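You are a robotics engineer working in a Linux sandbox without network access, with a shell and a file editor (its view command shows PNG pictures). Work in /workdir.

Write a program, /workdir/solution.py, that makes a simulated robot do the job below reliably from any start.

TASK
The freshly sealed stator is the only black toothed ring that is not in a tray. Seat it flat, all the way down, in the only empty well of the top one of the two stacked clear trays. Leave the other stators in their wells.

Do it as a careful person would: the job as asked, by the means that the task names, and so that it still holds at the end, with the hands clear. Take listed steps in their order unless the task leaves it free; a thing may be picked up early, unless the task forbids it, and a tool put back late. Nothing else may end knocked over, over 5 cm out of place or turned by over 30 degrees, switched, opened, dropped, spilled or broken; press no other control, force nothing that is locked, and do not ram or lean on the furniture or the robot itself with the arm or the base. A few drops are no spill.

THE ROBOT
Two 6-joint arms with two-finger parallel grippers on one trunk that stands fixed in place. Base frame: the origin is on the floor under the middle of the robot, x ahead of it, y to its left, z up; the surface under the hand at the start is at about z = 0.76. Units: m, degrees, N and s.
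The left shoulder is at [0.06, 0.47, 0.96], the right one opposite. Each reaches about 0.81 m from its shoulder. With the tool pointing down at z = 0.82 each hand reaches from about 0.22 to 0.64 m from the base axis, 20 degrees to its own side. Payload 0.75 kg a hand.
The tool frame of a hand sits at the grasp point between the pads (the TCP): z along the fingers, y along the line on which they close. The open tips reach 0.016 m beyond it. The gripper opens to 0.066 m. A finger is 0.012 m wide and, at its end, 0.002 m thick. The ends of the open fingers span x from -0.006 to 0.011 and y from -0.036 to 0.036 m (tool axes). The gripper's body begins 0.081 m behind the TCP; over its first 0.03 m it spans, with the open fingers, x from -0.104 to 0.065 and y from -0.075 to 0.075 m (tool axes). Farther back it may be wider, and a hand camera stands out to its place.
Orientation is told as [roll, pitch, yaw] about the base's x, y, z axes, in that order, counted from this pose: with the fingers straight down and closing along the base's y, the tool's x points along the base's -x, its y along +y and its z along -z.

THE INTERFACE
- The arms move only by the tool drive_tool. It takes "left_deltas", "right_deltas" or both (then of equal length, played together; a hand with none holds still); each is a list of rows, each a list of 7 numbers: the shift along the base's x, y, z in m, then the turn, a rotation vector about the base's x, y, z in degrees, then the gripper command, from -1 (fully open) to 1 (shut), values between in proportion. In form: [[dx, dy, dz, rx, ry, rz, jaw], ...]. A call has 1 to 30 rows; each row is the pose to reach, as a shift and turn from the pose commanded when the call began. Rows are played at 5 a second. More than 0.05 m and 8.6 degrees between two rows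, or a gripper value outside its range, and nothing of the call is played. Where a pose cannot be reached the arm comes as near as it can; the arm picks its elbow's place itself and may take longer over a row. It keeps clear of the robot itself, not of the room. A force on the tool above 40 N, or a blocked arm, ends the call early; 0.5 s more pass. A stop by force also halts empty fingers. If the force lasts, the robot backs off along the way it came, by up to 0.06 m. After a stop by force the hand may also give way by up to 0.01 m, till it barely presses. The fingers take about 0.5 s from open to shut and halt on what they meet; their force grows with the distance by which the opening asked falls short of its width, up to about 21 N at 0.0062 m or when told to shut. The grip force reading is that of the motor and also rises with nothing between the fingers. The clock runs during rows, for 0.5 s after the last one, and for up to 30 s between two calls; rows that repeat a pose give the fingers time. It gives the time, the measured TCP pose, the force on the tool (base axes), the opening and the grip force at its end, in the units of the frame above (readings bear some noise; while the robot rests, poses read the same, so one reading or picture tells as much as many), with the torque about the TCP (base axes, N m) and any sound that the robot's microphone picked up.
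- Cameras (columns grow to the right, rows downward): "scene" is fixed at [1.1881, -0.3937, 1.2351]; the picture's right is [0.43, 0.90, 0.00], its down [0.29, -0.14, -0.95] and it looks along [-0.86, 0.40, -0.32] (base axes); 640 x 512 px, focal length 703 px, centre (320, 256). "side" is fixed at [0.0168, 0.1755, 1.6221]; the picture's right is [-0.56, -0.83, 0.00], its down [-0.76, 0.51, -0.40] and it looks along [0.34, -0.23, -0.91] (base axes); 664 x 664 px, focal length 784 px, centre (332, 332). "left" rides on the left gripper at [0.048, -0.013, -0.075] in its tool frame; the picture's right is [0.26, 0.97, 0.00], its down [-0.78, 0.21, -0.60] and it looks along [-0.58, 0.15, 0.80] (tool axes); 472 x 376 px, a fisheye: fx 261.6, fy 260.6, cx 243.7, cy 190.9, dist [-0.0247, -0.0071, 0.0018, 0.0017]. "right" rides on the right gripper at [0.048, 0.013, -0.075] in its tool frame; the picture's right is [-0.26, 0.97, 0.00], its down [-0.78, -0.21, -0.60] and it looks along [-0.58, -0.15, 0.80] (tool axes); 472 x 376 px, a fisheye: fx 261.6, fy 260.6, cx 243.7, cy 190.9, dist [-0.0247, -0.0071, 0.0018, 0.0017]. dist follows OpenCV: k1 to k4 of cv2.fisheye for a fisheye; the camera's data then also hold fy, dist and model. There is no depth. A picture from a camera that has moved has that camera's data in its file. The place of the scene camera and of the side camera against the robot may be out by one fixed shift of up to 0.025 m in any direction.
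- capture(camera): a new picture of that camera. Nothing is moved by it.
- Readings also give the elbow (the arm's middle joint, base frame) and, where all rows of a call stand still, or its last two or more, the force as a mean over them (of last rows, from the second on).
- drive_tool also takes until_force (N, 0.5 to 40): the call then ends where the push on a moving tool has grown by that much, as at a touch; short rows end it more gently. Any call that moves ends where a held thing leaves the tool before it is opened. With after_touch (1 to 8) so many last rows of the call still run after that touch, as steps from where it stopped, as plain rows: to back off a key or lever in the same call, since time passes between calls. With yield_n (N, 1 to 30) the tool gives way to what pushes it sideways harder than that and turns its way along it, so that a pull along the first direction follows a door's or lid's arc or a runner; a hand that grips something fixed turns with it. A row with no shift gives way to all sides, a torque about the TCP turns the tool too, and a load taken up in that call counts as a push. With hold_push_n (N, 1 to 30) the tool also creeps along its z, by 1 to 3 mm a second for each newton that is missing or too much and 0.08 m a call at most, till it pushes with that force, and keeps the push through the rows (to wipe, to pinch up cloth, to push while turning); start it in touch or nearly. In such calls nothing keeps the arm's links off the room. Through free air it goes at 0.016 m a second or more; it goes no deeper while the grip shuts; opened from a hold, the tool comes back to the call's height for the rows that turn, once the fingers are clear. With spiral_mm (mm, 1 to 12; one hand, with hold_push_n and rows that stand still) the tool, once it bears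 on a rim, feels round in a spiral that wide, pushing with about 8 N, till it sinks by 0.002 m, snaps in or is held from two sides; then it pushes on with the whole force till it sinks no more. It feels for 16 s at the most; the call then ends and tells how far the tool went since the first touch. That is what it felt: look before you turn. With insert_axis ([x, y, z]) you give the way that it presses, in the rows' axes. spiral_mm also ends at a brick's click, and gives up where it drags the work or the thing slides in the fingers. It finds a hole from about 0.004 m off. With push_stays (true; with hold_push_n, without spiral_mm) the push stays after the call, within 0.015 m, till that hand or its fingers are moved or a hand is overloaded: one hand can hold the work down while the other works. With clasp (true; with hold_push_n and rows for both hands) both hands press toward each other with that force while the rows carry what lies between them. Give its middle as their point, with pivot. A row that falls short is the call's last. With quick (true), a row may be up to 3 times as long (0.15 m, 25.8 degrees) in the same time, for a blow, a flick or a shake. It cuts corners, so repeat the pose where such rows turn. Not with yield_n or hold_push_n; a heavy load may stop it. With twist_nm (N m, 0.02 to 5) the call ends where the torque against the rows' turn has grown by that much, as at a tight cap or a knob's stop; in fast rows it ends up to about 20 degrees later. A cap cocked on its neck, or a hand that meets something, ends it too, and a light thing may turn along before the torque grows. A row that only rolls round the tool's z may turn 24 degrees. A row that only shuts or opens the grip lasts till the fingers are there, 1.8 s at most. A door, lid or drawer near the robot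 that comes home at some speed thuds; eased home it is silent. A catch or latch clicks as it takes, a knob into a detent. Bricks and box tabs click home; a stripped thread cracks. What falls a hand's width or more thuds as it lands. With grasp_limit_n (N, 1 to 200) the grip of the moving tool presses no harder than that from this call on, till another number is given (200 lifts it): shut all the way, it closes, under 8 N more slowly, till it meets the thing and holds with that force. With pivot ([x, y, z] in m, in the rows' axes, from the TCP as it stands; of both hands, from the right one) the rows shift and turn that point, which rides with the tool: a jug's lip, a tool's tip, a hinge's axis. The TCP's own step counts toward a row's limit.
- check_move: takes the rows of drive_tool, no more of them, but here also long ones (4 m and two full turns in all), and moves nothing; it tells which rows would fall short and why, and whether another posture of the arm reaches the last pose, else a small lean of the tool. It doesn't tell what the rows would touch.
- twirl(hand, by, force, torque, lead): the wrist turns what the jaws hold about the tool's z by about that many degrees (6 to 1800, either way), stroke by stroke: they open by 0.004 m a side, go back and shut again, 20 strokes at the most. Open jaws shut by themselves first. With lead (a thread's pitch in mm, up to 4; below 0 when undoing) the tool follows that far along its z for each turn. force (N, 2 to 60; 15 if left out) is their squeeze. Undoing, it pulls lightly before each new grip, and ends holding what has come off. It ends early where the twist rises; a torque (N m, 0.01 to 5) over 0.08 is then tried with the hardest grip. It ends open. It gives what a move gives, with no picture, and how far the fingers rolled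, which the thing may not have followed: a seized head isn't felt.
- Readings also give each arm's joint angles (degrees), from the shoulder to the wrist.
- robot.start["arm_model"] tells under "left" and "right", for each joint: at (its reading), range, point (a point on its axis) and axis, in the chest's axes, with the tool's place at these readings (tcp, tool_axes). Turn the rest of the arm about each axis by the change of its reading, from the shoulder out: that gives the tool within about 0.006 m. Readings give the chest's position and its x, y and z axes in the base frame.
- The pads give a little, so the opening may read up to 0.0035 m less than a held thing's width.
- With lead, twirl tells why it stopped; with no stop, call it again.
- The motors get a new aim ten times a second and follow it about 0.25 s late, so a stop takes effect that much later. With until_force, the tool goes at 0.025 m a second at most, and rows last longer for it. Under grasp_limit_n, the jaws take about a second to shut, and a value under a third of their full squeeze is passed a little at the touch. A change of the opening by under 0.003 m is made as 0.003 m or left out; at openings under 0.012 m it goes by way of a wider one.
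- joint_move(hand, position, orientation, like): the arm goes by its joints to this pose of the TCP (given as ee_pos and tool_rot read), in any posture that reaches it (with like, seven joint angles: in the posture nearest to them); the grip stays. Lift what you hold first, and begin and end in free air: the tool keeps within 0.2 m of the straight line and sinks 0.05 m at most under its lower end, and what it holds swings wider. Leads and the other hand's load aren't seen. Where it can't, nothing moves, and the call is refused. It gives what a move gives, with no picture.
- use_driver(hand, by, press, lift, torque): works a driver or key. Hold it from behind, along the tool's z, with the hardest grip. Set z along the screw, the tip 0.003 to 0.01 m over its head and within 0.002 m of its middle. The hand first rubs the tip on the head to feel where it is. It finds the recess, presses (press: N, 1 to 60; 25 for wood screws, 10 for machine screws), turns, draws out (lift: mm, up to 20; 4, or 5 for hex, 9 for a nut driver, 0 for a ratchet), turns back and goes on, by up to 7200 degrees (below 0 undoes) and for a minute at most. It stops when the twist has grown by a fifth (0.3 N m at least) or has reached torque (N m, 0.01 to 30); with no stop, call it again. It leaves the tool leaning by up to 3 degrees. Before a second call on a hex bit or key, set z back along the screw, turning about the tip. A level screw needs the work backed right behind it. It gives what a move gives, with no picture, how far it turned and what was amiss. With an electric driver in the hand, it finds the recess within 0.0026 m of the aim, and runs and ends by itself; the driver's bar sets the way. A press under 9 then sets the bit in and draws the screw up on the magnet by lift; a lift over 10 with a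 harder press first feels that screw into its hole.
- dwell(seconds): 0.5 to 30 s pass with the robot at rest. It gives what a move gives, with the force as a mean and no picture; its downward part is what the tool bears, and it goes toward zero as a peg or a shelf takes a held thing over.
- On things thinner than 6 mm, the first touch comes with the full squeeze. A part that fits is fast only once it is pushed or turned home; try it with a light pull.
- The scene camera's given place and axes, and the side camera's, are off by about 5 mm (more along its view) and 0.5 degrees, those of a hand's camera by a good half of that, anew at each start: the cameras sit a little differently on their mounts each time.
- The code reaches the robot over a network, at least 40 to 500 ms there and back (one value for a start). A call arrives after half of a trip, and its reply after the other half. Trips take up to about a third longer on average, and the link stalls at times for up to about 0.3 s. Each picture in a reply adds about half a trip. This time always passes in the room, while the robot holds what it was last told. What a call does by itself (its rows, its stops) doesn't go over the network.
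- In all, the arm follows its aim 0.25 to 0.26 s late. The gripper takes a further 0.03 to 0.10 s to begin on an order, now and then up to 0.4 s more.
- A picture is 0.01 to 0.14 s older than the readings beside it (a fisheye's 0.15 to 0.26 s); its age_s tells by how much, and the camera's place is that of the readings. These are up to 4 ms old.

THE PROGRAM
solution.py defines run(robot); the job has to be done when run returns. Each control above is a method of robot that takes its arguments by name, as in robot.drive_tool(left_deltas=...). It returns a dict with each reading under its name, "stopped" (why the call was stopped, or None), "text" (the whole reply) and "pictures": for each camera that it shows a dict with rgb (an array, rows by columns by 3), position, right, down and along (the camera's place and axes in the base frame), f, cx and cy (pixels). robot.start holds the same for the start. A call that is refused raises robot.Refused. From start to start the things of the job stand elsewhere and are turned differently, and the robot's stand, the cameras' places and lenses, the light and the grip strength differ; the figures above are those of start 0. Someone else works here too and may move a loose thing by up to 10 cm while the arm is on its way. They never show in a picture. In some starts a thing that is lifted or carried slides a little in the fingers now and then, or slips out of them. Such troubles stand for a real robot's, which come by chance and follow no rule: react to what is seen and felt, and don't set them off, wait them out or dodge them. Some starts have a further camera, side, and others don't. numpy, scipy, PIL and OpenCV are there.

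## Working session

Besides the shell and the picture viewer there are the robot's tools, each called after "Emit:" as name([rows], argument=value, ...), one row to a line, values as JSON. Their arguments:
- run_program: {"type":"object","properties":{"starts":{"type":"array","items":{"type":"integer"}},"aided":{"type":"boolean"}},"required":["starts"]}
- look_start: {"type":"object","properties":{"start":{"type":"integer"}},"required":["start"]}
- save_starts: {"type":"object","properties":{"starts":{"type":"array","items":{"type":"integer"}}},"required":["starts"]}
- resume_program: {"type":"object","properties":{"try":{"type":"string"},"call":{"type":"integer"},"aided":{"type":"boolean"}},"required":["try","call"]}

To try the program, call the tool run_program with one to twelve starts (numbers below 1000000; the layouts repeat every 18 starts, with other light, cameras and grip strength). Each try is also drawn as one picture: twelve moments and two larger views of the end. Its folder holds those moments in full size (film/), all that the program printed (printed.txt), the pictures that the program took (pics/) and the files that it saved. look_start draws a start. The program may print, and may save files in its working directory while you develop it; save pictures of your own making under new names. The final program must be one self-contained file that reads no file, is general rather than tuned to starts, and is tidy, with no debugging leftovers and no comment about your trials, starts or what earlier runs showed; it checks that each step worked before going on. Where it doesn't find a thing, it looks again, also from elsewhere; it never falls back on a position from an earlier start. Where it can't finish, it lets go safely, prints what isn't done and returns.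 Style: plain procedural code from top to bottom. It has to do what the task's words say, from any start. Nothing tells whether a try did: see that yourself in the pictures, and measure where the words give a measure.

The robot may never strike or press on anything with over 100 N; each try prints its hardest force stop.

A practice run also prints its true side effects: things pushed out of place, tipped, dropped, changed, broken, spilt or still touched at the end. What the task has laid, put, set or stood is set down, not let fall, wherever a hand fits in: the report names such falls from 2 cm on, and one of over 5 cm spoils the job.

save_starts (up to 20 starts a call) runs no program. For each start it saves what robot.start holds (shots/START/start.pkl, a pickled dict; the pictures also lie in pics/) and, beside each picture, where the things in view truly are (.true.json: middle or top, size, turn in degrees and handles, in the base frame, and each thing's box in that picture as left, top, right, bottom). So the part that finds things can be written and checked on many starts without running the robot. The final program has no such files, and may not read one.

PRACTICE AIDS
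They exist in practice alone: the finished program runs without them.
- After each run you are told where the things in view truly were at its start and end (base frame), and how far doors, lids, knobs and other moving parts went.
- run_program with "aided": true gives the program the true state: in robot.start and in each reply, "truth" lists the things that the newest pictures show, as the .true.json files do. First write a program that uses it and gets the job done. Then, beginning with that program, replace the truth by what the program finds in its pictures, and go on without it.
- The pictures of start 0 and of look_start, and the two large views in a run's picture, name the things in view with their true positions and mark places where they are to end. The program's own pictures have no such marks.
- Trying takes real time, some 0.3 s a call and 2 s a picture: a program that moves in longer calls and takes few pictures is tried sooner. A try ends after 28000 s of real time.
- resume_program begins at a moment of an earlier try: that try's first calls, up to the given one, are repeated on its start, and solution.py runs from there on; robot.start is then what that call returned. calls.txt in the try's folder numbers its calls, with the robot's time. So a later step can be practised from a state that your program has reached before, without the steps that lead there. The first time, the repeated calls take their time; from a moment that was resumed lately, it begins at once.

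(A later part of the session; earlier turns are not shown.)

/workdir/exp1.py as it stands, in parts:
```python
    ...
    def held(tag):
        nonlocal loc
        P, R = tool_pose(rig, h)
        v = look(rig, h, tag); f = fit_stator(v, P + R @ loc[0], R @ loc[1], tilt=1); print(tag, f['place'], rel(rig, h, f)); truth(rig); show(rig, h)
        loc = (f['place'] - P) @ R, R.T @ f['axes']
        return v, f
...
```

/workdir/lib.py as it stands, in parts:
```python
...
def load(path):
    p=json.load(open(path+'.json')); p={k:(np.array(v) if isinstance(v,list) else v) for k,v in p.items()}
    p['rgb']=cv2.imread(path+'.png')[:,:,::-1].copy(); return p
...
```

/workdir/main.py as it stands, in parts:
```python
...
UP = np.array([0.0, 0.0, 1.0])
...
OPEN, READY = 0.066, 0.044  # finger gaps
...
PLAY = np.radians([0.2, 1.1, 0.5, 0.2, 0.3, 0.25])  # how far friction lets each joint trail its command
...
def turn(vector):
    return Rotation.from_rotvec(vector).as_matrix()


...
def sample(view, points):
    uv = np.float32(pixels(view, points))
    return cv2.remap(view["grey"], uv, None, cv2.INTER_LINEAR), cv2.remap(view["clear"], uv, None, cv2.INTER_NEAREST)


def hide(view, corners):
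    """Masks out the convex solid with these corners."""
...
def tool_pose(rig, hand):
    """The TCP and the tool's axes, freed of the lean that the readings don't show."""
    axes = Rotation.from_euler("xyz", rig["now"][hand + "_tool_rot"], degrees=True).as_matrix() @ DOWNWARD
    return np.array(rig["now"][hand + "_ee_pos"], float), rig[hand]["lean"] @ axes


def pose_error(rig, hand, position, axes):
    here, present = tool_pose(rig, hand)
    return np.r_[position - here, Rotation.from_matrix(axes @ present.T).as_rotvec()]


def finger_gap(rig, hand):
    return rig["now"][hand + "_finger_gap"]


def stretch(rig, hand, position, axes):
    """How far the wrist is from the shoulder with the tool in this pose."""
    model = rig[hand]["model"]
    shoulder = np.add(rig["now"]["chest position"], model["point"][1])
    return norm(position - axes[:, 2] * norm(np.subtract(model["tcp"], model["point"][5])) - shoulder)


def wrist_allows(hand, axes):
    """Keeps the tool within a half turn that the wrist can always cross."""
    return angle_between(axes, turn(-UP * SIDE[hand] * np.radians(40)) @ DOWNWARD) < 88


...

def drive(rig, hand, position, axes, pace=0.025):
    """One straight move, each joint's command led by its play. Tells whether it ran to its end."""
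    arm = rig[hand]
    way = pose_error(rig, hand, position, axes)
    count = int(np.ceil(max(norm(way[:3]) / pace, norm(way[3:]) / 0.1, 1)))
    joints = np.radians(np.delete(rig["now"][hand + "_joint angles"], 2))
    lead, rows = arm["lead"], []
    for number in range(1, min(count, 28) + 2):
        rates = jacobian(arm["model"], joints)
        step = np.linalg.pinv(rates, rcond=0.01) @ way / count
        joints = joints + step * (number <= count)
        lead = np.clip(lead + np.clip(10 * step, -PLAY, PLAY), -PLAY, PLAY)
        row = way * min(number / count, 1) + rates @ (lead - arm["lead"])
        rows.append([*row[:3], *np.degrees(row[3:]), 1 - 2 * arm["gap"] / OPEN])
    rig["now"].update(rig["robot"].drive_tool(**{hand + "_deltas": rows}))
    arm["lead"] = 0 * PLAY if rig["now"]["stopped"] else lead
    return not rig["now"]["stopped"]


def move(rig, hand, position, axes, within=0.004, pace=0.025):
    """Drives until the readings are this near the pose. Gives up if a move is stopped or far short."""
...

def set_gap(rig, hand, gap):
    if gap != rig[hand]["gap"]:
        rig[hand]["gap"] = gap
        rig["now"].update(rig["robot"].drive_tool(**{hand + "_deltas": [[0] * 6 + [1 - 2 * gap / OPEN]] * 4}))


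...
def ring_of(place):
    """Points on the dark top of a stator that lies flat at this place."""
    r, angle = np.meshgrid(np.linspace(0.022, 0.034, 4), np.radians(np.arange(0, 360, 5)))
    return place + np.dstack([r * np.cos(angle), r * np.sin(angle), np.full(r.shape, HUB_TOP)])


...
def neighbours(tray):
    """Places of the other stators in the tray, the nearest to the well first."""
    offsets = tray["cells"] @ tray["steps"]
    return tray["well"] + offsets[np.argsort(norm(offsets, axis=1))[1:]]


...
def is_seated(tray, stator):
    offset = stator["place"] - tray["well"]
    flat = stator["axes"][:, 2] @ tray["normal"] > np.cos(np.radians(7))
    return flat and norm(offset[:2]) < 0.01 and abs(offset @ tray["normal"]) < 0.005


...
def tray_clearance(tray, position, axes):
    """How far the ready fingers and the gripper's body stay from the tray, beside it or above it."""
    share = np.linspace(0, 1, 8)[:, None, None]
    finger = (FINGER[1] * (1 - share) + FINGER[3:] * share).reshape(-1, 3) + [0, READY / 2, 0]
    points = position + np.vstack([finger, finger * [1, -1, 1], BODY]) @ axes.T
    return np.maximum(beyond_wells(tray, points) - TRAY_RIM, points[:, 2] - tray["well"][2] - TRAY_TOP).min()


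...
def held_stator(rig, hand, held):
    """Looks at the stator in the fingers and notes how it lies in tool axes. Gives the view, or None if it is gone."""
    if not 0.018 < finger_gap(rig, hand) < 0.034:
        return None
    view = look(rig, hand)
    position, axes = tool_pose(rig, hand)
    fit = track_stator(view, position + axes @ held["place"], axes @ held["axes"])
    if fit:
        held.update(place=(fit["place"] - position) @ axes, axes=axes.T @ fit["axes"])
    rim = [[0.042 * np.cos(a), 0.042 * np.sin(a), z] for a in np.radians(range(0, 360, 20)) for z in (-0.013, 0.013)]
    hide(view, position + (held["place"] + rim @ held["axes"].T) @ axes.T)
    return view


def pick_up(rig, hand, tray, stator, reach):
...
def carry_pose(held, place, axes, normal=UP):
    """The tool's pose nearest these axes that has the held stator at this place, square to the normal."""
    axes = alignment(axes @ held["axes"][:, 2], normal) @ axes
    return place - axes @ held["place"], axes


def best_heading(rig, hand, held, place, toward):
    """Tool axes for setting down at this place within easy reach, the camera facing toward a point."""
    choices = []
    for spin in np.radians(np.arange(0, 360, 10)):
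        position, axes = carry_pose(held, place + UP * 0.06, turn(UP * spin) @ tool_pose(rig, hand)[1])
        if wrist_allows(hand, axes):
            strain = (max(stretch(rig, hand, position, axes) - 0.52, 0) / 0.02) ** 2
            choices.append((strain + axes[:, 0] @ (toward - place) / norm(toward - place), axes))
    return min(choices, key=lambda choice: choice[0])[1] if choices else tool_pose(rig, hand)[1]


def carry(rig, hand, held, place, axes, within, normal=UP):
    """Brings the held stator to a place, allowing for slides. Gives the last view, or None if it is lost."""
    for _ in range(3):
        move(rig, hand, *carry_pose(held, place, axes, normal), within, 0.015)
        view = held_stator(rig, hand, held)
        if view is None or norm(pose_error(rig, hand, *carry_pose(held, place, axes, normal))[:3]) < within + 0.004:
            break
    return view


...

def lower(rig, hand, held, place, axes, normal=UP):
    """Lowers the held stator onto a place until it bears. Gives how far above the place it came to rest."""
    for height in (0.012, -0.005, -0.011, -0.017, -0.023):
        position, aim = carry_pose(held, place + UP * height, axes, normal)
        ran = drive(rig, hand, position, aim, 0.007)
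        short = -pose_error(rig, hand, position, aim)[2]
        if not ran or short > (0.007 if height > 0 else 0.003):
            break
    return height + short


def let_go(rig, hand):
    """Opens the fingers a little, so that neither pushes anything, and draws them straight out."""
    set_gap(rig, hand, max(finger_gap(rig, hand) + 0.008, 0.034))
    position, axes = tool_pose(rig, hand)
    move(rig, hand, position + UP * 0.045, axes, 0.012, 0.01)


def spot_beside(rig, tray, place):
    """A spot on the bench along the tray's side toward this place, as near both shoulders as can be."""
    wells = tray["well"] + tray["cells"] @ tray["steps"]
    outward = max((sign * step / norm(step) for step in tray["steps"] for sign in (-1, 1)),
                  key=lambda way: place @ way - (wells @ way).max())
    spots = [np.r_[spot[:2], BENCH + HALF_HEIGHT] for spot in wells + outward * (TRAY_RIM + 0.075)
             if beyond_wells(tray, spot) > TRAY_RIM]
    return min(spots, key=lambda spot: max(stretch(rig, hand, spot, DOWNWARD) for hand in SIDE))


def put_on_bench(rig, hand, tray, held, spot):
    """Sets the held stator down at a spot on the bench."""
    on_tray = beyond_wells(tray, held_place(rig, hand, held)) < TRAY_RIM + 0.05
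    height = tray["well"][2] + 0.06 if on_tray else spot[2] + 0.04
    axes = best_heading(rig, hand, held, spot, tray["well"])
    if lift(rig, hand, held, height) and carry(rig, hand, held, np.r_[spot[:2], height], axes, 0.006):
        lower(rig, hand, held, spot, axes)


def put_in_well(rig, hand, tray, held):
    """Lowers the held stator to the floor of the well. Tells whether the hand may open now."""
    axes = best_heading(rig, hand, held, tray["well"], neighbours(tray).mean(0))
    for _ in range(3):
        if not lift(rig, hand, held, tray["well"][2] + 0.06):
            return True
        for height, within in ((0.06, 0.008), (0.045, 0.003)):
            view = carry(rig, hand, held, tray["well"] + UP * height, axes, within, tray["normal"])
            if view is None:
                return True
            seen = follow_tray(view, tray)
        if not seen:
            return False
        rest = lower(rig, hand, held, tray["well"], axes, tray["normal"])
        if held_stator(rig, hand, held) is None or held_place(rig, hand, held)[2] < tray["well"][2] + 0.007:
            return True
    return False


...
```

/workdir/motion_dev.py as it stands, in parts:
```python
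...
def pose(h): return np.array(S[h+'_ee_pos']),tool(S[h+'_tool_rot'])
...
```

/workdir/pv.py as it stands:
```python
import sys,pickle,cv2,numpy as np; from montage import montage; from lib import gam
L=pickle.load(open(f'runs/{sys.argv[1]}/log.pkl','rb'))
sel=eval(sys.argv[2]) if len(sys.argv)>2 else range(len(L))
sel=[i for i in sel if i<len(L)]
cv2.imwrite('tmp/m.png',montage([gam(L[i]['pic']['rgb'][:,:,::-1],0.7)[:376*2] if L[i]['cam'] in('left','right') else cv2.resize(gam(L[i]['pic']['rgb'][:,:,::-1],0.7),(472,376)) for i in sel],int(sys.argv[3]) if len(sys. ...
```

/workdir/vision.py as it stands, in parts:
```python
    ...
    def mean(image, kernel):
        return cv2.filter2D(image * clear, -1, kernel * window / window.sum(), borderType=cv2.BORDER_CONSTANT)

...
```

```bash
cd /workdir; cat > a1.py <<'EOF'
import re,sys,glob,pickle,numpy as np
np.set_printoptions(linewidth=200,suppress=True,precision=1)
def vec(s): return np.array([float(x) for x in re.findall(r'-?\d+\.?\d*(?:e-?\d+)?',s)])
for d in sorted(sum([glob.glob(f'runs/{p}_*') for p in sys.argv[1:]],[])):
    L=pickle.load(open(d+'/log.pkl','rb')); lines=open(d+'/trace.txt').read().splitlines()
    def tr(i,n):
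        t=[t for t in L[i]['truth'] if n in t['name']]; 
        return np.array(t[0].get('centre',t[0].get('top'))) if t else np.full(3,np.nan)
    k=max(i for i,l in enumerate(lines) if 'lower ->' in l)
    j=max(i for i in range(k) if 'follow_tray' in lines[i]); well=vec(re.search(r'tray\(\[(.*?)\]',lines[j]).group(1)); n=lines[j].split()[2]
    h=max(i for i in range(j) if 'held_stator ->' in lines[i]); at=vec(re.search(r'at \[(.*?)\]',lines[h]).group(1))
    li=int(re.search(r'#(\d+)',[l for l in lines[:h] if ' look ' in l][-1]).group(1))
    W=tr(1,'empty well'); W=tr(li,'empty well') if np.isnan(W[0]) else W; W[2]=0.802
    aim=tr(li,'sealed')+well-at
    S=L[li]['S']; rot=S['right_tool_rot']
    print(d[5:].ljust(12),'n',n,'aim-well',(aim-W)*1000,'contact',(tr(li+1,'sealed')-W)*1000,'tilt',[t['tilt'] for t in L[li+1]['truth'] if 'sealed' in t['name']],'well moved',(tr(li+1,'empty well')-W)[:2]*1000,(tr(len(L)-1,'empty well')-W)[:2]*1000,'end',(tr(len(L)-1,'sealed')-tr(len(L)-1,'empty well'))[:2]*1000,'rot',rot, 'heldy',vec(lines[h].split('held(')[1])[1])
EOF
python3 a1.py 008 009 010
```

```text
008_start0   n 3 aim-well [-0.1 -2.4 -3. ] contact [4. 0. 0.] tilt [1] well moved [0. 0.] [-1. -1.] end [4. 1.] rot [-0.9, -8.8, -43.8] heldy 24.8
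008_start4   n 1 aim-well [ 5.  -1.8 -1.6] contact [ 6. -1.  2.] tilt [1] well moved [1. 1.] [2. 2.] end [ 4. -3.] rot [-3.6, -16.1, 28.0] heldy -24.4
008_start7   n 2 aim-well [-2.9 -1.6 -1.4] contact [-1. -2.  1.] tilt [2] well moved [0. 0.] [0. 0.] end [-1. -1.] rot [0.5, -18.1, -2.9] heldy -26.7
009_start1   n 3 aim-well [-0.3 -4.6 -3.3] contact [ 4. -3.  2.] tilt [3] well moved [0. 0.] [-5. -4.] end [ 5. -1.] rot [-6.0, -13.9, -40.5] heldy 26.2
009_start3   n 2 aim-well [ 1.4 -2.4 -5. ] contact [ 5. -1.  2.] tilt [3] well moved [0. 0.] [-3. -3.] end [4. 1.] rot [1.2, -15.0, -37.2] heldy 25.1
009_start5   n 2 aim-well [-1.   2.5  0.6] contact [1. 2. 6.] tilt [3] well moved [1. 2.] [2. 3.] end [ 0. -1.] rot [-0.8, -7.0, -17.8] heldy -25.6
009_start6   n 3 aim-well [-3.5 -2.6 -4.2] contact [-1. -1.  2.] tilt [3] well moved [0. 0.] [-3. -3.] end [1. 0.] rot [-6.5, -6.5, -43.3] heldy 26.3
009_start8   n 2 aim-well [ 2.9 -1.5 -2.3] contact [ 5. -3.  2.] tilt [1] well moved [0. 0.] [1. 1.] end [ 4. -3.] rot [-2.0, -14.3, 24.4] heldy -25.3
009_start9   n 3 aim-well [ 1.4 -2.1 -2.4] contact [2. 0. 0.] tilt [1] well moved [0. 0.] [-4. -3.] end [4. 1.] rot [-4.5, -5.5, -43.9] heldy 25.3
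010_start10  n 3 aim-well [ 0.2 -2.   0.5] contact [ 4. -1.  2.] tilt [3] well moved [0. 0.] [-5. -4.] end [5. 1.] rot [-3.1, -12.5, -39.8] heldy 26.6
010_start11  n 3 aim-well [-1.5 -1.1 -2.2] contact [0. 1. 1.] tilt [2] well moved [0. 0.] [-4. -3.] end [2. 3.] rot [-6.1, -9.6, -44.4] heldy 25.7
010_start12  n 1 aim-well [ 1.1  0.2 -1.4] contact [5. 0. 0.] tilt [1] well moved [0. 0.] [0. 2.] end [ 5. -2.] rot [-2.9, -6.4, 31.4] heldy -25.5
010_start14  n 3 aim-well [-1.3 -2.9 -1.8] contact [ 2. -1.  1.] tilt [2] well moved [0. 0.] [-5. -4.] end [4. 1.] rot [-2.8, -11.9, -36.9] heldy 25.9
010_start15  n 1 aim-well [-0.8 -1.6 -1.2] contact [ 3. -4.  2.] tilt [2] well moved [0. 0.] [0. 2.] end [ 2. -4.] rot [2.4, -15.1, 5.5] heldy -25.2
010_start17  n 2 aim-well [ 0.2 -3.8 -0.9] contact [4. 0. 2.] tilt [4] well moved [0. 0.] [-1. -1.] end [3. 1.] rot [-1.8, -17.0, -37.9] heldy 25.6
```

```bash
cd /workdir; python3 pv.py 009_start9 "[8,9,19,20,21,22]" 3 1
```

```text
(no output)
```

View /workdir/tmp/m.png

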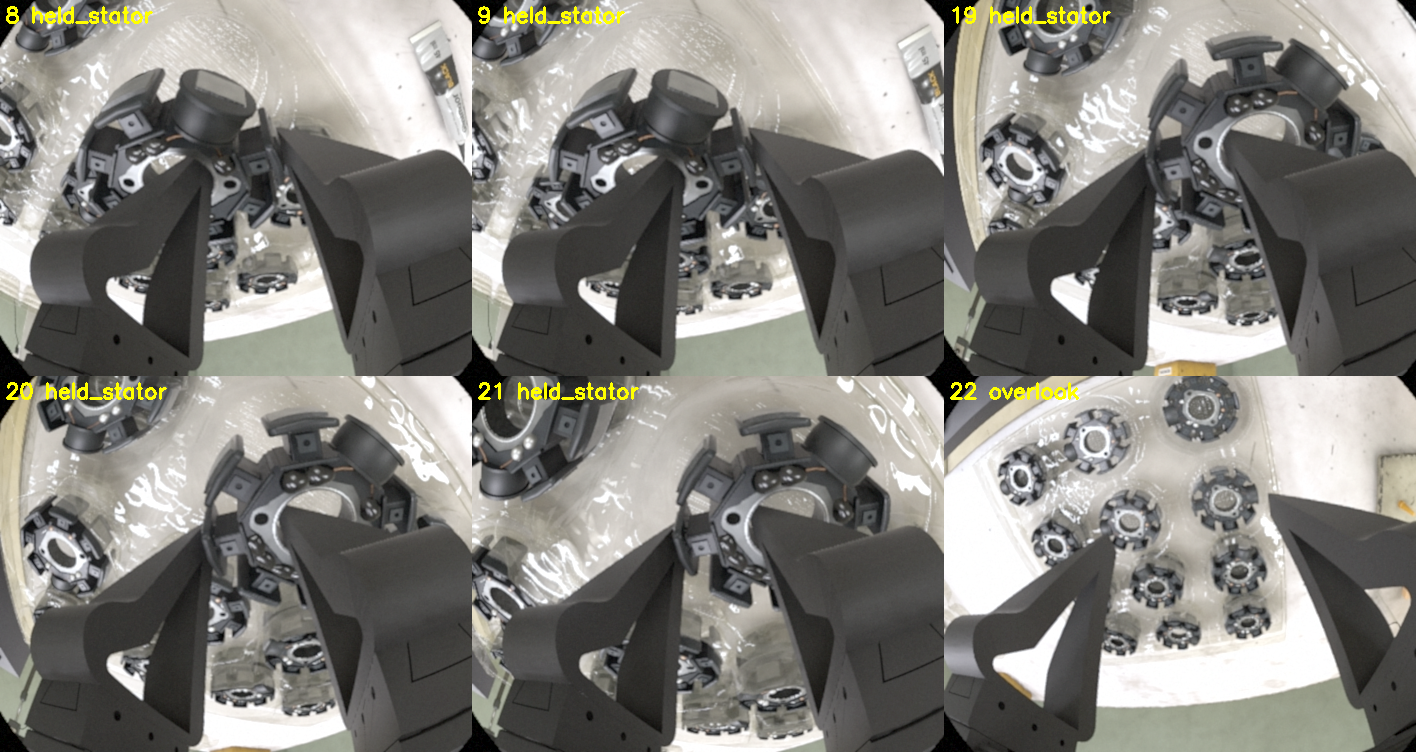

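```bash
cd /workdir; cp main.py tmp/main_v1.py; python3 - <<'EOF'
s=open('main.py').read()
def rep(a,b):
    global s
    assert s.count(a)==1,(s.count(a),a)
    s=s.replace(a,b)
rep('''def set_gap(rig, hand, gap):
    if gap != rig[hand]["gap"]:
        rig[hand]["gap"] = gap
        rig["now"].update(rig["robot"].drive_tool(**{hand + "_deltas": [[0] * 6 + [1 - 2 * gap / OPEN]] * 4}))
''','''def set_gap(rig, hand, gap):
    if gap != rig[hand]["gap"]:
        rig[hand]["gap"] = gap
        play_rows(rig, hand, np.zeros((4, 6)))
''')
rep('''def drive(rig, hand, position, axes, pace=0.025):''','''def play_rows(rig, hand, rows):
    """Plays shifts and turns (radians) of the commanded pose. Tells whether they ran to their end."""
    deltas = [[*row[:3], *np.degrees(row[3:]), 1 - 2 * rig[hand]["gap"] / OPEN] for row in rows]
    rig["now"].update(rig["robot"].drive_tool(**{hand + "_deltas": deltas}))
    if rig["now"]["stopped"]:
        rig[hand]["lead"] = 0 * PLAY
    return not rig["now"]["stopped"]


def drive(rig, hand, position, axes, pace=0.025):''')
rep('''        row = way * min(number / count, 1) + rates @ (lead - arm["lead"])
        rows.append([*row[:3], *np.degrees(row[3:]), 1 - 2 * arm["gap"] / OPEN])
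    rig["now"].update(rig["robot"].drive_tool(**{hand + "_deltas": rows}))
    arm["lead"] = 0 * PLAY if rig["now"]["stopped"] else lead
    return not rig["now"]["stopped"]
''','''        rows.append(way * min(number / count, 1) + rates @ (lead - arm["lead"]))
    arm["lead"] = lead
    return play_rows(rig, hand, rows)
''')
rep('''    return flat and norm(offset[:2]) < 0.01 and abs(offset @ tray["normal"]) < 0.005''',
    '''    return flat and norm(offset[:2]) < 0.013 and -0.01 < offset @ tray["normal"] < 0.004''')
rep('''    hide(view, position + (held["place"] + rim @ held["axes"].T) @ axes.T)
    return view
''','''    hide(view, position + (held["place"] + rim @ held["axes"].T) @ axes.T)
    held["outlook"] = dict(view, position=rig[hand]["eye"], axes=rig[hand]["sight"])
    return view
''')
a=s.index('def best_heading'); b=s.index('def carry(rig')
s=s[:a]+'''def headings(rig, hand, held, place):
    """The tool's poses that have the held stator at this place, each with the effort that it takes."""
    present = tool_pose(rig, hand)[1]
    choices = []
    for spin in np.radians(np.arange(-180, 180, 10)):
        position, axes = carry_pose(held, place, turn(UP * spin) @ present)
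        strain = (max(stretch(rig, hand, position + UP * 0.06, axes) - 0.52, 0) / 0.02) ** 2
        if spin == 0 or wrist_allows(hand, axes):
            choices.append((strain + abs(spin) / 5, position, axes))
    return choices


def neighbours_in_view(tray, held, position, axes):
    """How many of the well's neighbours the camera would see past the fingers and the held stator."""
    rings = [(ring_of(place) - position) @ axes for place in neighbours(tray)[:5]]
    return sum(sample(held["outlook"], ring)[1].mean() ** 2 for ring in rings)


'''+s[b:]
a=s.index('def lower'); b=s.index('def spot_beside')
s=s[:a]+'''def lower(rig, hand, held, place, axes, normal=UP):
    """Lowers the held stator onto a place until it bears, then takes the push off it."""
    for height in (0.012, -0.005, -0.011, -0.017, -0.023):
        position, aim = carry_pose(held, place + UP * height, axes, normal)
        if not drive(rig, hand, position, aim, 0.007):
            return
        short = pose_error(rig, hand, position, aim)
        if -short[2] > (0.007 if height > 0 else 0.003):
            play_rows(rig, hand, [-short / 2, -short])
            return


def let_go(rig, hand):
    """Opens the fingers a little, so that neither pushes anything, and draws them straight out."""
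    set_gap(rig, hand, max(finger_gap(rig, hand) + 0.007, 0.034))
    position, axes = tool_pose(rig, hand)
    move(rig, hand, position + UP * 0.045, axes, 0.012, 0.01)


'''+s[b:]
rep('''    axes = best_heading(rig, hand, held, spot, tray["well"])
''','''    _, _, axes = min(headings(rig, hand, held, spot),
                     key=lambda pose: pose[0] + max(0.02 - tray_clearance(tray, *pose[1:]), 0) / 0.005)
''')
rep('''    axes = best_heading(rig, hand, held, tray["well"], neighbours(tray).mean(0))
''','''    _, _, axes = min(headings(rig, hand, held, tray["well"]),
                     key=lambda pose: pose[0] - neighbours_in_view(tray, held, pose[1] + UP * 0.05, pose[2]))
''')
rep('''        rest = lower(''','''        lower(''')
open('main.py','w').write(s)
EOF
cat main.py trace.py > solution.py; python3 -c "import solution"
```

```text
(no output)
```

Emit:
run_program(starts=[1,9,10,14,12,6], aided=true)

```text
start 1: the program ran to its end; ended at 86 s after 55 calls; force stops 1, the hardest at 40 N; side effects: none; picture: runs/011_start1/film.png
truly, at the start (base frame, m): sealed stator middle [0.294, 0.05, 0.773], turned 56.0 degrees; upper tray empty well top [0.45, -0.104, 0.789], turned -90.0 degrees; bare stator middle [0.34, -0.104, 0.802], turned -90.0 degrees; bare stator middle [0.34, -0.225, 0.802], turned -90.0 degrees; bare stator middle [0.338, -0.106, 0.774], turned -109.0 degrees; nozzle cap middle [0.52, 0.2, 0.784], turned -90.0 degrees; grooved block middle [0.32, 0.3, 0.765], turned -90.0 degrees; bare stator middle [0.45, -0.223, 0.802], turned -90.0 degrees; drip pan middle [0.528, 0.26, 0.768], turned -89.0 degrees; bare stator middle [0.34, -0.343, 0.802], turned -90.0 degrees; sealant tube middle [0.612, 0.06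, 0.77], turned 0.0 degrees; bare stator middle [0.56, -0.105, 0.802], turned 160.0 degrees; upper stator tray middle [0.504, -0.225, 0.805], turned -90.0 degrees; bare stator middle [0.339, -0.346, 0.774], turned 165.0 degrees; bare stator middle [0.558, -0.105, 0.774], turned -7.0 degrees; lower stator tray middle [0.503, -0.226, 0.778], turned -90.0 degrees
truly, at the end (base frame, m): sealed stator middle [0.45, -0.102, 0.802], turned -80.0 degrees; upper tray empty well top [0.45, -0.105, 0.789], turned -90.0 degrees; bare stator middle [0.34, -0.104, 0.802], turned -90.0 degrees; bare stator middle [0.34, -0.225, 0.802], turned -90.0 degrees; bare stator middle [0.45, -0.223, 0.802], turned -90.0 degrees; bare stator middle [0.338, -0.106, 0.774], turned -109.0 degrees; grooved block middle [0.32, 0.3, 0.765], turned -90.0 degrees; upper stator tray middle [0.504, -0.225, 0.805], turned -90.0 degrees; bare stator middle [0.56, -0.105, 0.802], turned 160.0 degrees; lower stator tray middle [0.503, -0.226, 0.778], turned -90.0 degrees; bare stator middle [0.558, -0.226, 0.802], turned -165.0 degrees; bare stator middle [0.558, -0.105, 0.774], turned -7.0 degrees; bare stator middle [0.34, -0.343, 0.802], turned -90.0 degrees; bare stator middle [0.45, -0.343, 0.802], turned -90.0 degrees; bare stator middle [0.559, -0.225, 0.774], turned 130.0 degrees; rag middle [0.361, 0.499, 0.769], its own corners [[0.281, 0.51, 0.761], [0.29, 0.42, 0.767], [0.449, 0.51, 0.766], [0.427, 0.562, 0.76]], 59% lying open
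  choose_hand -> [right, 0.548] 
  pick_up -> held([ 3.9 25.6 11.1] n[-11.9  -0.5]) 
 -1.6  5.8] [ 0.6 -0.3 -0.6] F [-5.1, -8.8, -1.2] reach 0.540 STOP stopped in row 8 (right hand): the held thing left the tool; the commanded pose is now the measured one
  choose_hand -> [right, 0.548] 
  pick_up -> held([ 4.5 25.6 11.9] n[-14.2  -1. ]) 
  lower -> None 
  is_seated -> True off [ 2.9  3.8 -4.1]
Done: the sealed stator lies flat in the well, level with its neighbours.
cpu 27 s

start 9: the program ran to its end; ended at 65 s after 35 calls; force stops 0; side effects: none; picture: runs/011_start9/film.png
truly, at the start (base frame, m): sealed stator middle [0.264, 0.108, 0.773], turned -134.0 degrees; upper tray empty well top [0.4, -0.104, 0.789], turned -90.0 degrees; nozzle cap middle [0.47, 0.2, 0.784], turned -90.0 degrees; bare stator middle [0.29, -0.104, 0.802], turned -90.0 degrees; drip pan middle [0.477, 0.26, 0.768], turned -88.0 degrees; grooved block middle [0.27, 0.3, 0.765], turned -90.0 degrees; bare stator middle [0.29, -0.225, 0.802], turned -90.0 degrees; bare stator middle [0.288, -0.106, 0.774], turned -109.0 degrees; bare stator middle [0.4, -0.223, 0.802], turned -90.0 degrees; sealant tube middle [0.562, 0.06, 0.77], turned 0.0 degrees; upper stator tray middle [0.455, -0.224, 0.805], turned -90.0 degrees; bare stator middle [0.29, -0.343, 0.802], turned -90.0 degrees; bare stator middle [0.51, -0.105, 0.802], turned 160.0 degrees; lower stator tray middle [0.454, -0.226, 0.778], turned -90.0 degrees; bare stator middle [0.289, -0.346, 0.774], turned 165.0 degrees; bare stator middle [0.4, -0.343, 0.802], turned -90.0 degrees
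truly, at the end (base frame, m): sealed stator middle [0.401, -0.105, 0.802], turned -120.0 degrees; upper tray empty well top [0.397, -0.105, 0.789], turned -90.0 degrees; bare stator middle [0.288, -0.105, 0.802], turned -90.0 degrees; bare stator middle [0.289, -0.226, 0.802], turned -90.0 degrees; grooved block middle [0.27, 0.3, 0.765], turned -90.0 degrees; bare stator middle [0.288, -0.106, 0.774], turned -109.0 degrees; bare stator middle [0.399, -0.224, 0.802], turned -89.0 degrees; upper stator tray middle [0.452, -0.225, 0.805], turned -90.0 degrees; bare stator middle [0.508, -0.105, 0.802], turned 160.0 degrees; lower stator tray middle [0.453, -0.226, 0.778], turned -90.0 degrees; bare stator middle [0.507, -0.225, 0.802], turned -165.0 degrees; bare stator middle [0.508, -0.105, 0.774], turned -7.0 degrees; rag middle [0.311, 0.499, 0.769], its own corners [[0.231, 0.51, 0.761], [0.24, 0.42, 0.767], [0.399, 0.51, 0.766], [0.377, 0.563, 0.76]], 59% lying open; bare stator middle [0.289, -0.344, 0.802], turned -89.0 degrees; bare stator middle [0.399, -0.344, 0.802], turned -89.0 degrees; bare stator middle [0.509, -0.225, 0.774], turned 130.0 degrees
truly, parts that move: test button slides from 0 (shut) to 4 (open) mm: -0 at the start, -0 to -0 on the way, -0 at the end
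  choose_hand -> [right, 0.548] 
  pick_up -> held([  4.7 -25.8  11.2] n[-15.2  -0.1]) 
  lower -> None 
  is_seated -> True off [ 5.5  0.9 -3.6]
Done: the sealed stator lies flat in the well, level with its neighbours.
cpu 18 s

start 10: the program ran to its end; ended at 59 s after 35 calls; force stops 0; side effects: none; picture: runs/011_start10/film.png
truly, at the start (base frame, m): sealed stator middle [0.374, 0.058, 0.773], turned -111.0 degrees; upper tray empty well top [0.4, -0.104, 0.789], turned -90.0 degrees; bare stator middle [0.29, -0.104, 0.802], turned -90.0 degrees; bare stator middle [0.29, -0.225, 0.802], turned -90.0 degrees; bare stator middle [0.4, -0.223, 0.802], turned -90.0 degrees; bare stator middle [0.288, -0.106, 0.774], turned -109.0 degrees; upper stator tray middle [0.454, -0.225, 0.805], turned -90.0 degrees; bare stator middle [0.29, -0.343, 0.802], turned -90.0 degrees; lower stator tray middle [0.453, -0.226, 0.778], turned -90.0 degrees; bare stator middle [0.4, -0.343, 0.802], turned -90.0 degrees; bare stator middle [0.508, -0.226, 0.802], turned -165.0 degrees; bare stator middle [0.51, -0.105, 0.802], turned 160.0 degrees; bare stator middle [0.289, -0.346, 0.774], turned 165.0 degrees; grooved block middle [0.27, 0.3, 0.765], turned -90.0 degrees; bare stator middle [0.399, -0.346, 0.774], turned -144.0 degrees; bare stator middle [0.509, -0.225, 0.774], turned 130.0 degrees
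truly, at the end (base frame, m): sealed stator middle [0.402, -0.107, 0.802], turned -168.0 degrees; upper tray empty well top [0.397, -0.107, 0.789], turned -90.0 degrees; bare stator middle [0.289, -0.105, 0.802], turned -90.0 degrees; bare stator middle [0.29, -0.226, 0.802], turned -90.0 degrees; grooved block middle [0.27, 0.3, 0.765], turned -90.0 degrees; bare stator middle [0.288, -0.106, 0.774], turned -109.0 degrees; bare stator middle [0.399, -0.224, 0.802], turned -90.0 degrees; upper stator tray middle [0.453, -0.226, 0.805], turned -90.0 degrees; bare stator middle [0.509, -0.105, 0.802], turned 161.0 degrees; lower stator tray middle [0.453, -0.226, 0.778], turned -90.0 degrees; bare stator middle [0.507, -0.226, 0.802], turned -165.0 degrees; bare stator middle [0.508, -0.105, 0.774], turned -7.0 degrees; bare stator middle [0.29, -0.345, 0.802], turned -90.0 degrees; rag middle [0.311, 0.499, 0.769], its own corners [[0.231, 0.51, 0.761], [0.24, 0.42, 0.767], [0.399, 0.51, 0.766], [0.377, 0.562, 0.76]], 59% lying open; bare stator middle [0.4, -0.344, 0.802], turned -90.0 degrees; nozzle cap middle [0.47, 0.2, 0.784], turned -90.0 degrees
  choose_hand -> [right, 0.548] 
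  pick_up -> held([ 5.5 25.4 12.9] n[-18.2   0.2]) 
  lower -> None 
  is_seated -> True off [ 4.8 -0.8 -2.8]
Done: the sealed stator lies flat in the well, level with its neighbours.
cpu 21 s

start 14: the program ran to its end; ended at 75 s after 38 calls; force stops 0; side effects: none; picture: runs/011_start14/film.png
truly, at the start (base frame, m): sealed stator middle [0.271, 0.056, 0.773], turned 83.0 degrees; upper tray empty well top [0.4, -0.154, 0.789], turned -90.0 degrees; bare stator middle [0.4, -0.273, 0.802], turned -90.0 degrees; bare stator middle [0.29, -0.275, 0.802], turned -90.0 degrees; bare stator middle [0.29, -0.154, 0.802], turned -90.0 degrees; upper stator tray middle [0.454, -0.275, 0.805], turned -90.0 degrees; bare stator middle [0.288, -0.156, 0.774], turned -109.0 degrees; lower stator tray middle [0.453, -0.276, 0.778], turned -90.0 degrees; bare stator middle [0.508, -0.276, 0.802], turned -165.0 degrees; bare stator middle [0.4, -0.393, 0.802], turned -90.0 degrees; bare stator middle [0.29, -0.393, 0.802], turned -90.0 degrees; bare stator middle [0.51, -0.155, 0.802], turned 160.0 degrees; bare stator middle [0.509, -0.275, 0.774], turned 130.0 degrees; bare stator middle [0.399, -0.396, 0.774], turned -144.0 degrees; bare stator middle [0.289, -0.396, 0.774], turned 165.0 degrees; bare stator middle [0.508, -0.155, 0.774], turned -7.0 degrees
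truly, at the end (base frame, m): sealed stator middle [0.399, -0.155, 0.802], turned 21.0 degrees; upper tray empty well top [0.397, -0.157, 0.789], turned -89.0 degrees; bare stator middle [0.288, -0.156, 0.802], turned -89.0 degrees; bare stator middle [0.289, -0.278, 0.802], turned -89.0 degrees; grooved block middle [0.27, 0.25, 0.765], turned -90.0 degrees; bare stator middle [0.399, -0.275, 0.802], turned -89.0 degrees; bare stator middle [0.288, -0.156, 0.774], turned -109.0 degrees; upper stator tray middle [0.453, -0.277, 0.805], turned -89.0 degrees; rag middle [0.311, 0.449, 0.769], its own corners [[0.231, 0.46, 0.761], [0.24, 0.37, 0.767], [0.399, 0.46, 0.766], [0.377, 0.512, 0.76]], 59% lying open; bare stator middle [0.508, -0.156, 0.802], turned 160.0 degrees; lower stator tray middle [0.453, -0.276, 0.778], turned -90.0 degrees; bare stator middle [0.507, -0.276, 0.802], turned -164.0 degrees; bare stator middle [0.508, -0.155, 0.774], turned -7.0 degrees; bare stator middle [0.29, -0.395, 0.802], turned -89.0 degrees; bare stator middle [0.4, -0.395, 0.802], turned -89.0 degrees; bare stator middle [0.508, -0.276, 0.774], turned 130.0 degrees
  choose_hand -> [right, 0.548] 
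  pick_up -> held([ 5.5 25.4 11. ] n[-15.   -0.4]) 
  lower -> None 
  is_seated -> True off [ 4.2  2.2 -3.7]
Done: the sealed stator lies flat in the well, level with its neighbours.
cpu 19 s

start 12: the program ran to its end; ended at 97 s after 63 calls; force stops 0; side effects: none; picture: runs/011_start12/film.png
truly, at the start (base frame, m): sealed stator middle [0.305, 0.155, 0.773], turned -166.0 degrees; upper tray empty well top [0.45, -0.104, 0.789], turned -90.0 degrees; bare stator middle [0.34, -0.104, 0.802], turned -90.0 degrees; bare stator middle [0.338, -0.106, 0.774], turned -109.0 degrees; bare stator middle [0.34, -0.225, 0.802], turned -90.0 degrees; bare stator middle [0.45, -0.223, 0.802], turned -90.0 degrees; upper stator tray middle [0.505, -0.224, 0.805], turned -90.0 degrees; bare stator middle [0.56, -0.105, 0.802], turned 160.0 degrees; lower stator tray middle [0.504, -0.226, 0.778], turned -90.0 degrees; grooved block middle [0.32, 0.3, 0.765], turned -90.0 degrees; bare stator middle [0.34, -0.343, 0.802], turned -90.0 degrees; bare stator middle [0.558, -0.105, 0.774], turned -7.0 degrees; bare stator middle [0.558, -0.225, 0.802], turned -165.0 degrees; nozzle cap middle [0.52, 0.2, 0.784], turned -90.0 degrees; bare stator middle [0.339, -0.346, 0.774], turned 165.0 degrees; bare stator middle [0.45, -0.343, 0.802], turned -90.0 degrees
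truly, at the end (base frame, m): sealed stator middle [0.45, -0.105, 0.802], turned -119.0 degrees; upper tray empty well top [0.446, -0.106, 0.789], turned -89.0 degrees; bare stator middle [0.337, -0.106, 0.802], turned -89.0 degrees; bare stator middle [0.338, -0.228, 0.802], turned -89.0 degrees; bare stator middle [0.338, -0.106, 0.774], turned -109.0 degrees; bare stator middle [0.448, -0.224, 0.802], turned -89.0 degrees; grooved block middle [0.32, 0.3, 0.765], turned -90.0 degrees; upper stator tray middle [0.502, -0.225, 0.805], turned -89.0 degrees; bare stator middle [0.557, -0.105, 0.802], turned 161.0 degrees; lower stator tray middle [0.503, -0.226, 0.778], turned -90.0 degrees; bare stator middle [0.556, -0.225, 0.802], turned -164.0 degrees; bare stator middle [0.558, -0.105, 0.774], turned -7.0 degrees; bare stator middle [0.34, -0.346, 0.802], turned -89.0 degrees; bare stator middle [0.45, -0.344, 0.802], turned -89.0 degrees; bare stator middle [0.558, -0.225, 0.774], turned 130.0 degrees; rag middle [0.361, 0.499, 0.769], its own corners [[0.281, 0.51, 0.761], [0.29, 0.42, 0.767], [0.449, 0.51, 0.766], [0.427, 0.563, 0.76]], 59% lying open
  choose_hand -> [left, 0.548] 
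  pick_up -> held([  2.2 -25.4  11.1] n[-0.  -0.1]) 
  lower -> None 
  choose_hand -> [right, 0.548] 
  pick_up -> held([  4.4 -25.    9.8] n[-13.4  -0.3]) 
  lower -> None 
  is_seated -> True off [ 6.   1.2 -3.3]
Done: the sealed stator lies flat in the well, level with its neighbours.
cpu 25 s

start 6: the program ran to its end; ended at 255 s after 147 calls; force stops 0; side effects: none; picture: runs/011_start6/film.png
truly, at the start (base frame, m): sealed stator middle [0.333, 0.073, 0.773], turned -95.0 degrees; upper tray empty well top [0.45, -0.104, 0.789], turned -90.0 degrees; bare stator middle [0.34, -0.104, 0.802], turned -90.0 degrees; bare stator middle [0.34, -0.225, 0.802], turned -90.0 degrees; bare stator middle [0.338, -0.106, 0.774], turned -109.0 degrees; nozzle cap middle [0.52, 0.2, 0.784], turned -90.0 degrees; grooved block middle [0.32, 0.3, 0.765], turned -90.0 degrees; bare stator middle [0.45, -0.223, 0.802], turned -90.0 degrees; upper stator tray middle [0.504, -0.225, 0.805], turned -90.0 degrees; bare stator middle [0.34, -0.343, 0.802], turned -90.0 degrees; drip pan middle [0.528, 0.26, 0.768], turned -89.0 degrees; lower stator tray middle [0.503, -0.226, 0.778], turned -90.0 degrees; bare stator middle [0.56, -0.105, 0.802], turned 160.0 degrees; sealant tube middle [0.612, 0.06, 0.77], turned 0.0 degrees; bare stator middle [0.45, -0.343, 0.802], turned -90.0 degrees; bare stator middle [0.339, -0.346, 0.774], turned 165.0 degrees
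truly, at the end (base frame, m): sealed stator middle [0.452, -0.102, 0.802], turned -168.0 degrees; upper tray empty well top [0.449, -0.106, 0.789], turned -90.0 degrees; bare stator middle [0.34, -0.104, 0.802], turned -90.0 degrees; bare stator middle [0.34, -0.226, 0.802], turned -90.0 degrees; bare stator middle [0.338, -0.106, 0.774], turned -109.0 degrees; bare stator middle [0.45, -0.224, 0.802], turned -90.0 degrees; grooved block middle [0.32, 0.3, 0.765], turned -90.0 degrees; upper stator tray middle [0.504, -0.225, 0.805], turned -90.0 degrees; bare stator middle [0.56, -0.105, 0.802], turned 160.0 degrees; lower stator tray middle [0.503, -0.226, 0.778], turned -90.0 degrees; bare stator middle [0.558, -0.226, 0.802], turned -165.0 degrees; bare stator middle [0.558, -0.105, 0.774], turned -7.0 degrees; bare stator middle [0.34, -0.344, 0.802], turned -90.0 degrees; bare stator middle [0.45, -0.344, 0.802], turned -90.0 degrees; bare stator middle [0.559, -0.225, 0.774], turned 130.0 degrees; rag middle [0.361, 0.499, 0.769], its own corners [[0.281, 0.51, 0.761], [0.29, 0.42, 0.767], [0.449, 0.51, 0.766], [0.427, 0.562, 0.76]], 59% lying open
  choose_hand -> [right, 0.548] 
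  pick_up -> held([ 4.1 25.8 10.9] n[-12.2   0.1]) 
1 3.1 6.1] [ 1.3 -0.2 -0.7] F [-8.6, -17.4, -3.9] reach 0.573 STOP stopped in row 7 (right hand): the held thing left the tool; the commanded pose is now the measured one
  choose_hand -> [left, 0.548] 
  pick_up -> held([  2.4 -25.9   9.3] n[0.8 1.5]) 
  lower -> None 
  choose_hand -> [right, 0.548] 
  pick_up -> None 
  choose_hand -> [left, 0.548] 
  pick_up -> held([  4.1 -25.9  10.1] n[-11.5  -0.8]) 
  lower -> None 
  choose_hand -> [right, 0.548] 
  pick_up -> held([ 4.7 25.4 10.8] n[-13.8   0.3]) 
 -0.5 22.4] [ 0.  -0.2  0.4] F [-4.3, -5.2, -1.0] reach 0.558 STOP stopped in row 5 (right hand): the held thing left the tool; the commanded pose is now the measured one
  choose_hand -> [right, 0.548] 
  pick_up -> held([ 5.1 25.5 12.5] n[-15.6   0.1]) 
  lower -> None 
  is_seated -> True off [ 4.   4.1 -1.9]
Done: the sealed stator lies flat in the well, level with its neighbours.
cpu 45 s
```

```bash
cd /workdir; python3 a1.py 011
```

```text
011_start1   n 2 aim-well [-0.2 -1.1 -2. ] contact [0. 2. 0.] tilt [1] well moved [0. 0.] [ 0. -1.] end [0. 3.] rot [-3.6, -9.5, -27.6] heldy 25.7
011_start10  n 2 aim-well [-0.5 -1.8  1.6] contact [ 3. -1.  1.] tilt [1] well moved [0. 0.] [-3. -3.] end [5. 0.] rot [-2.4, -14.1, -29.5] heldy 26.5
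011_start12  n 2 aim-well [ 0.2 -0.8 -0.1] contact [2. 0. 1.] tilt [1] well moved [0. 0.] [-4. -2.] end [4. 1.] rot [2.5, -2.3, 104.5] heldy -25.5
011_start14  n 2 aim-well [-2.  -1.   0.7] contact [1. 0. 2.] tilt [1] well moved [0. 0.] [-3. -3.] end [2. 2.] rot [-0.3, -11.8, -27.4] heldy 25.3
011_start6   n 2 aim-well [-2.4 -0.7 -2.1] contact [2. 2. 0.] tilt [0] well moved [0. 0.] [-1. -2.] end [3. 4.] rot [-0.7, -5.4, -36.5] heldy 26.2
011_start9   n 2 aim-well [ 0.4 -1.4  0.5] contact [4. 0. 1.] tilt [2] well moved [0. 0.] [-3. -1.] end [4. 0.] rot [3.1, -11.4, 103.0] heldy -25.4
```

```bash
cd /workdir; cat runs/011_start1/calls.txt | cut -c1-260 | sed -n 10,60p; grep -n "STOP" runs/011_start1/trace.txt | cut -c1-300
```

```text
10 22.6 s capture
11 23.9 s drive_tool
12 24.0 s capture
13 25.8 s drive_tool
14 25.9 s capture
15 26.8 s drive_tool
16 26.9 s capture
17 29.8 s drive_tool
18 31.4 s drive_tool
19 33.1 s drive_tool
20 36.2 s drive_tool
21 37.8 s drive_tool
22 39.2 s drive_tool
23 39.3 s capture
24 42.7 s capture
25 47.9 s drive_tool
26 48.0 s capture
27 49.9 s drive_tool
28 52.5 s drive_tool
29 53.5 s drive_tool
30 53.6 s capture
31 55.1 s drive_tool
32 55.2 s capture
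33 56.9 s drive_tool
34 57.0 s capture
35 58.8 s drive_tool
36 58.9 s capture
37 61.0 s drive_tool
38 62.0 s drive_tool
39 62.1 s capture
40 67.3 s drive_tool
41 68.3 s drive_tool
42 68.4 s capture
43 70.5 s drive_tool
44 70.6 s capture
45 73.2 s drive_tool
46 74.6 s drive_tool
47 75.6 s drive_tool
48 75.7 s capture
49 77.5 s drive_tool
50 79.3 s drive_tool
51 80.5 s drive_tool
52 82.9 s drive_tool
53 84.5 s drive_tool
54 85.9 s drive_tool
55 86.0 s capture
33:      t30 right to [0.3202 0.0363 0.8733] rot [-3.2, -8.7, 59.4] err [ 0.6 -1.6  5.8] [ 0.6 -0.3 -0.6] F [-5.1, -8.8, -1.2] reach 0.540 STOP stopped in row 8 (right hand): the held thing left the tool; the commanded pose is now the measured one
```

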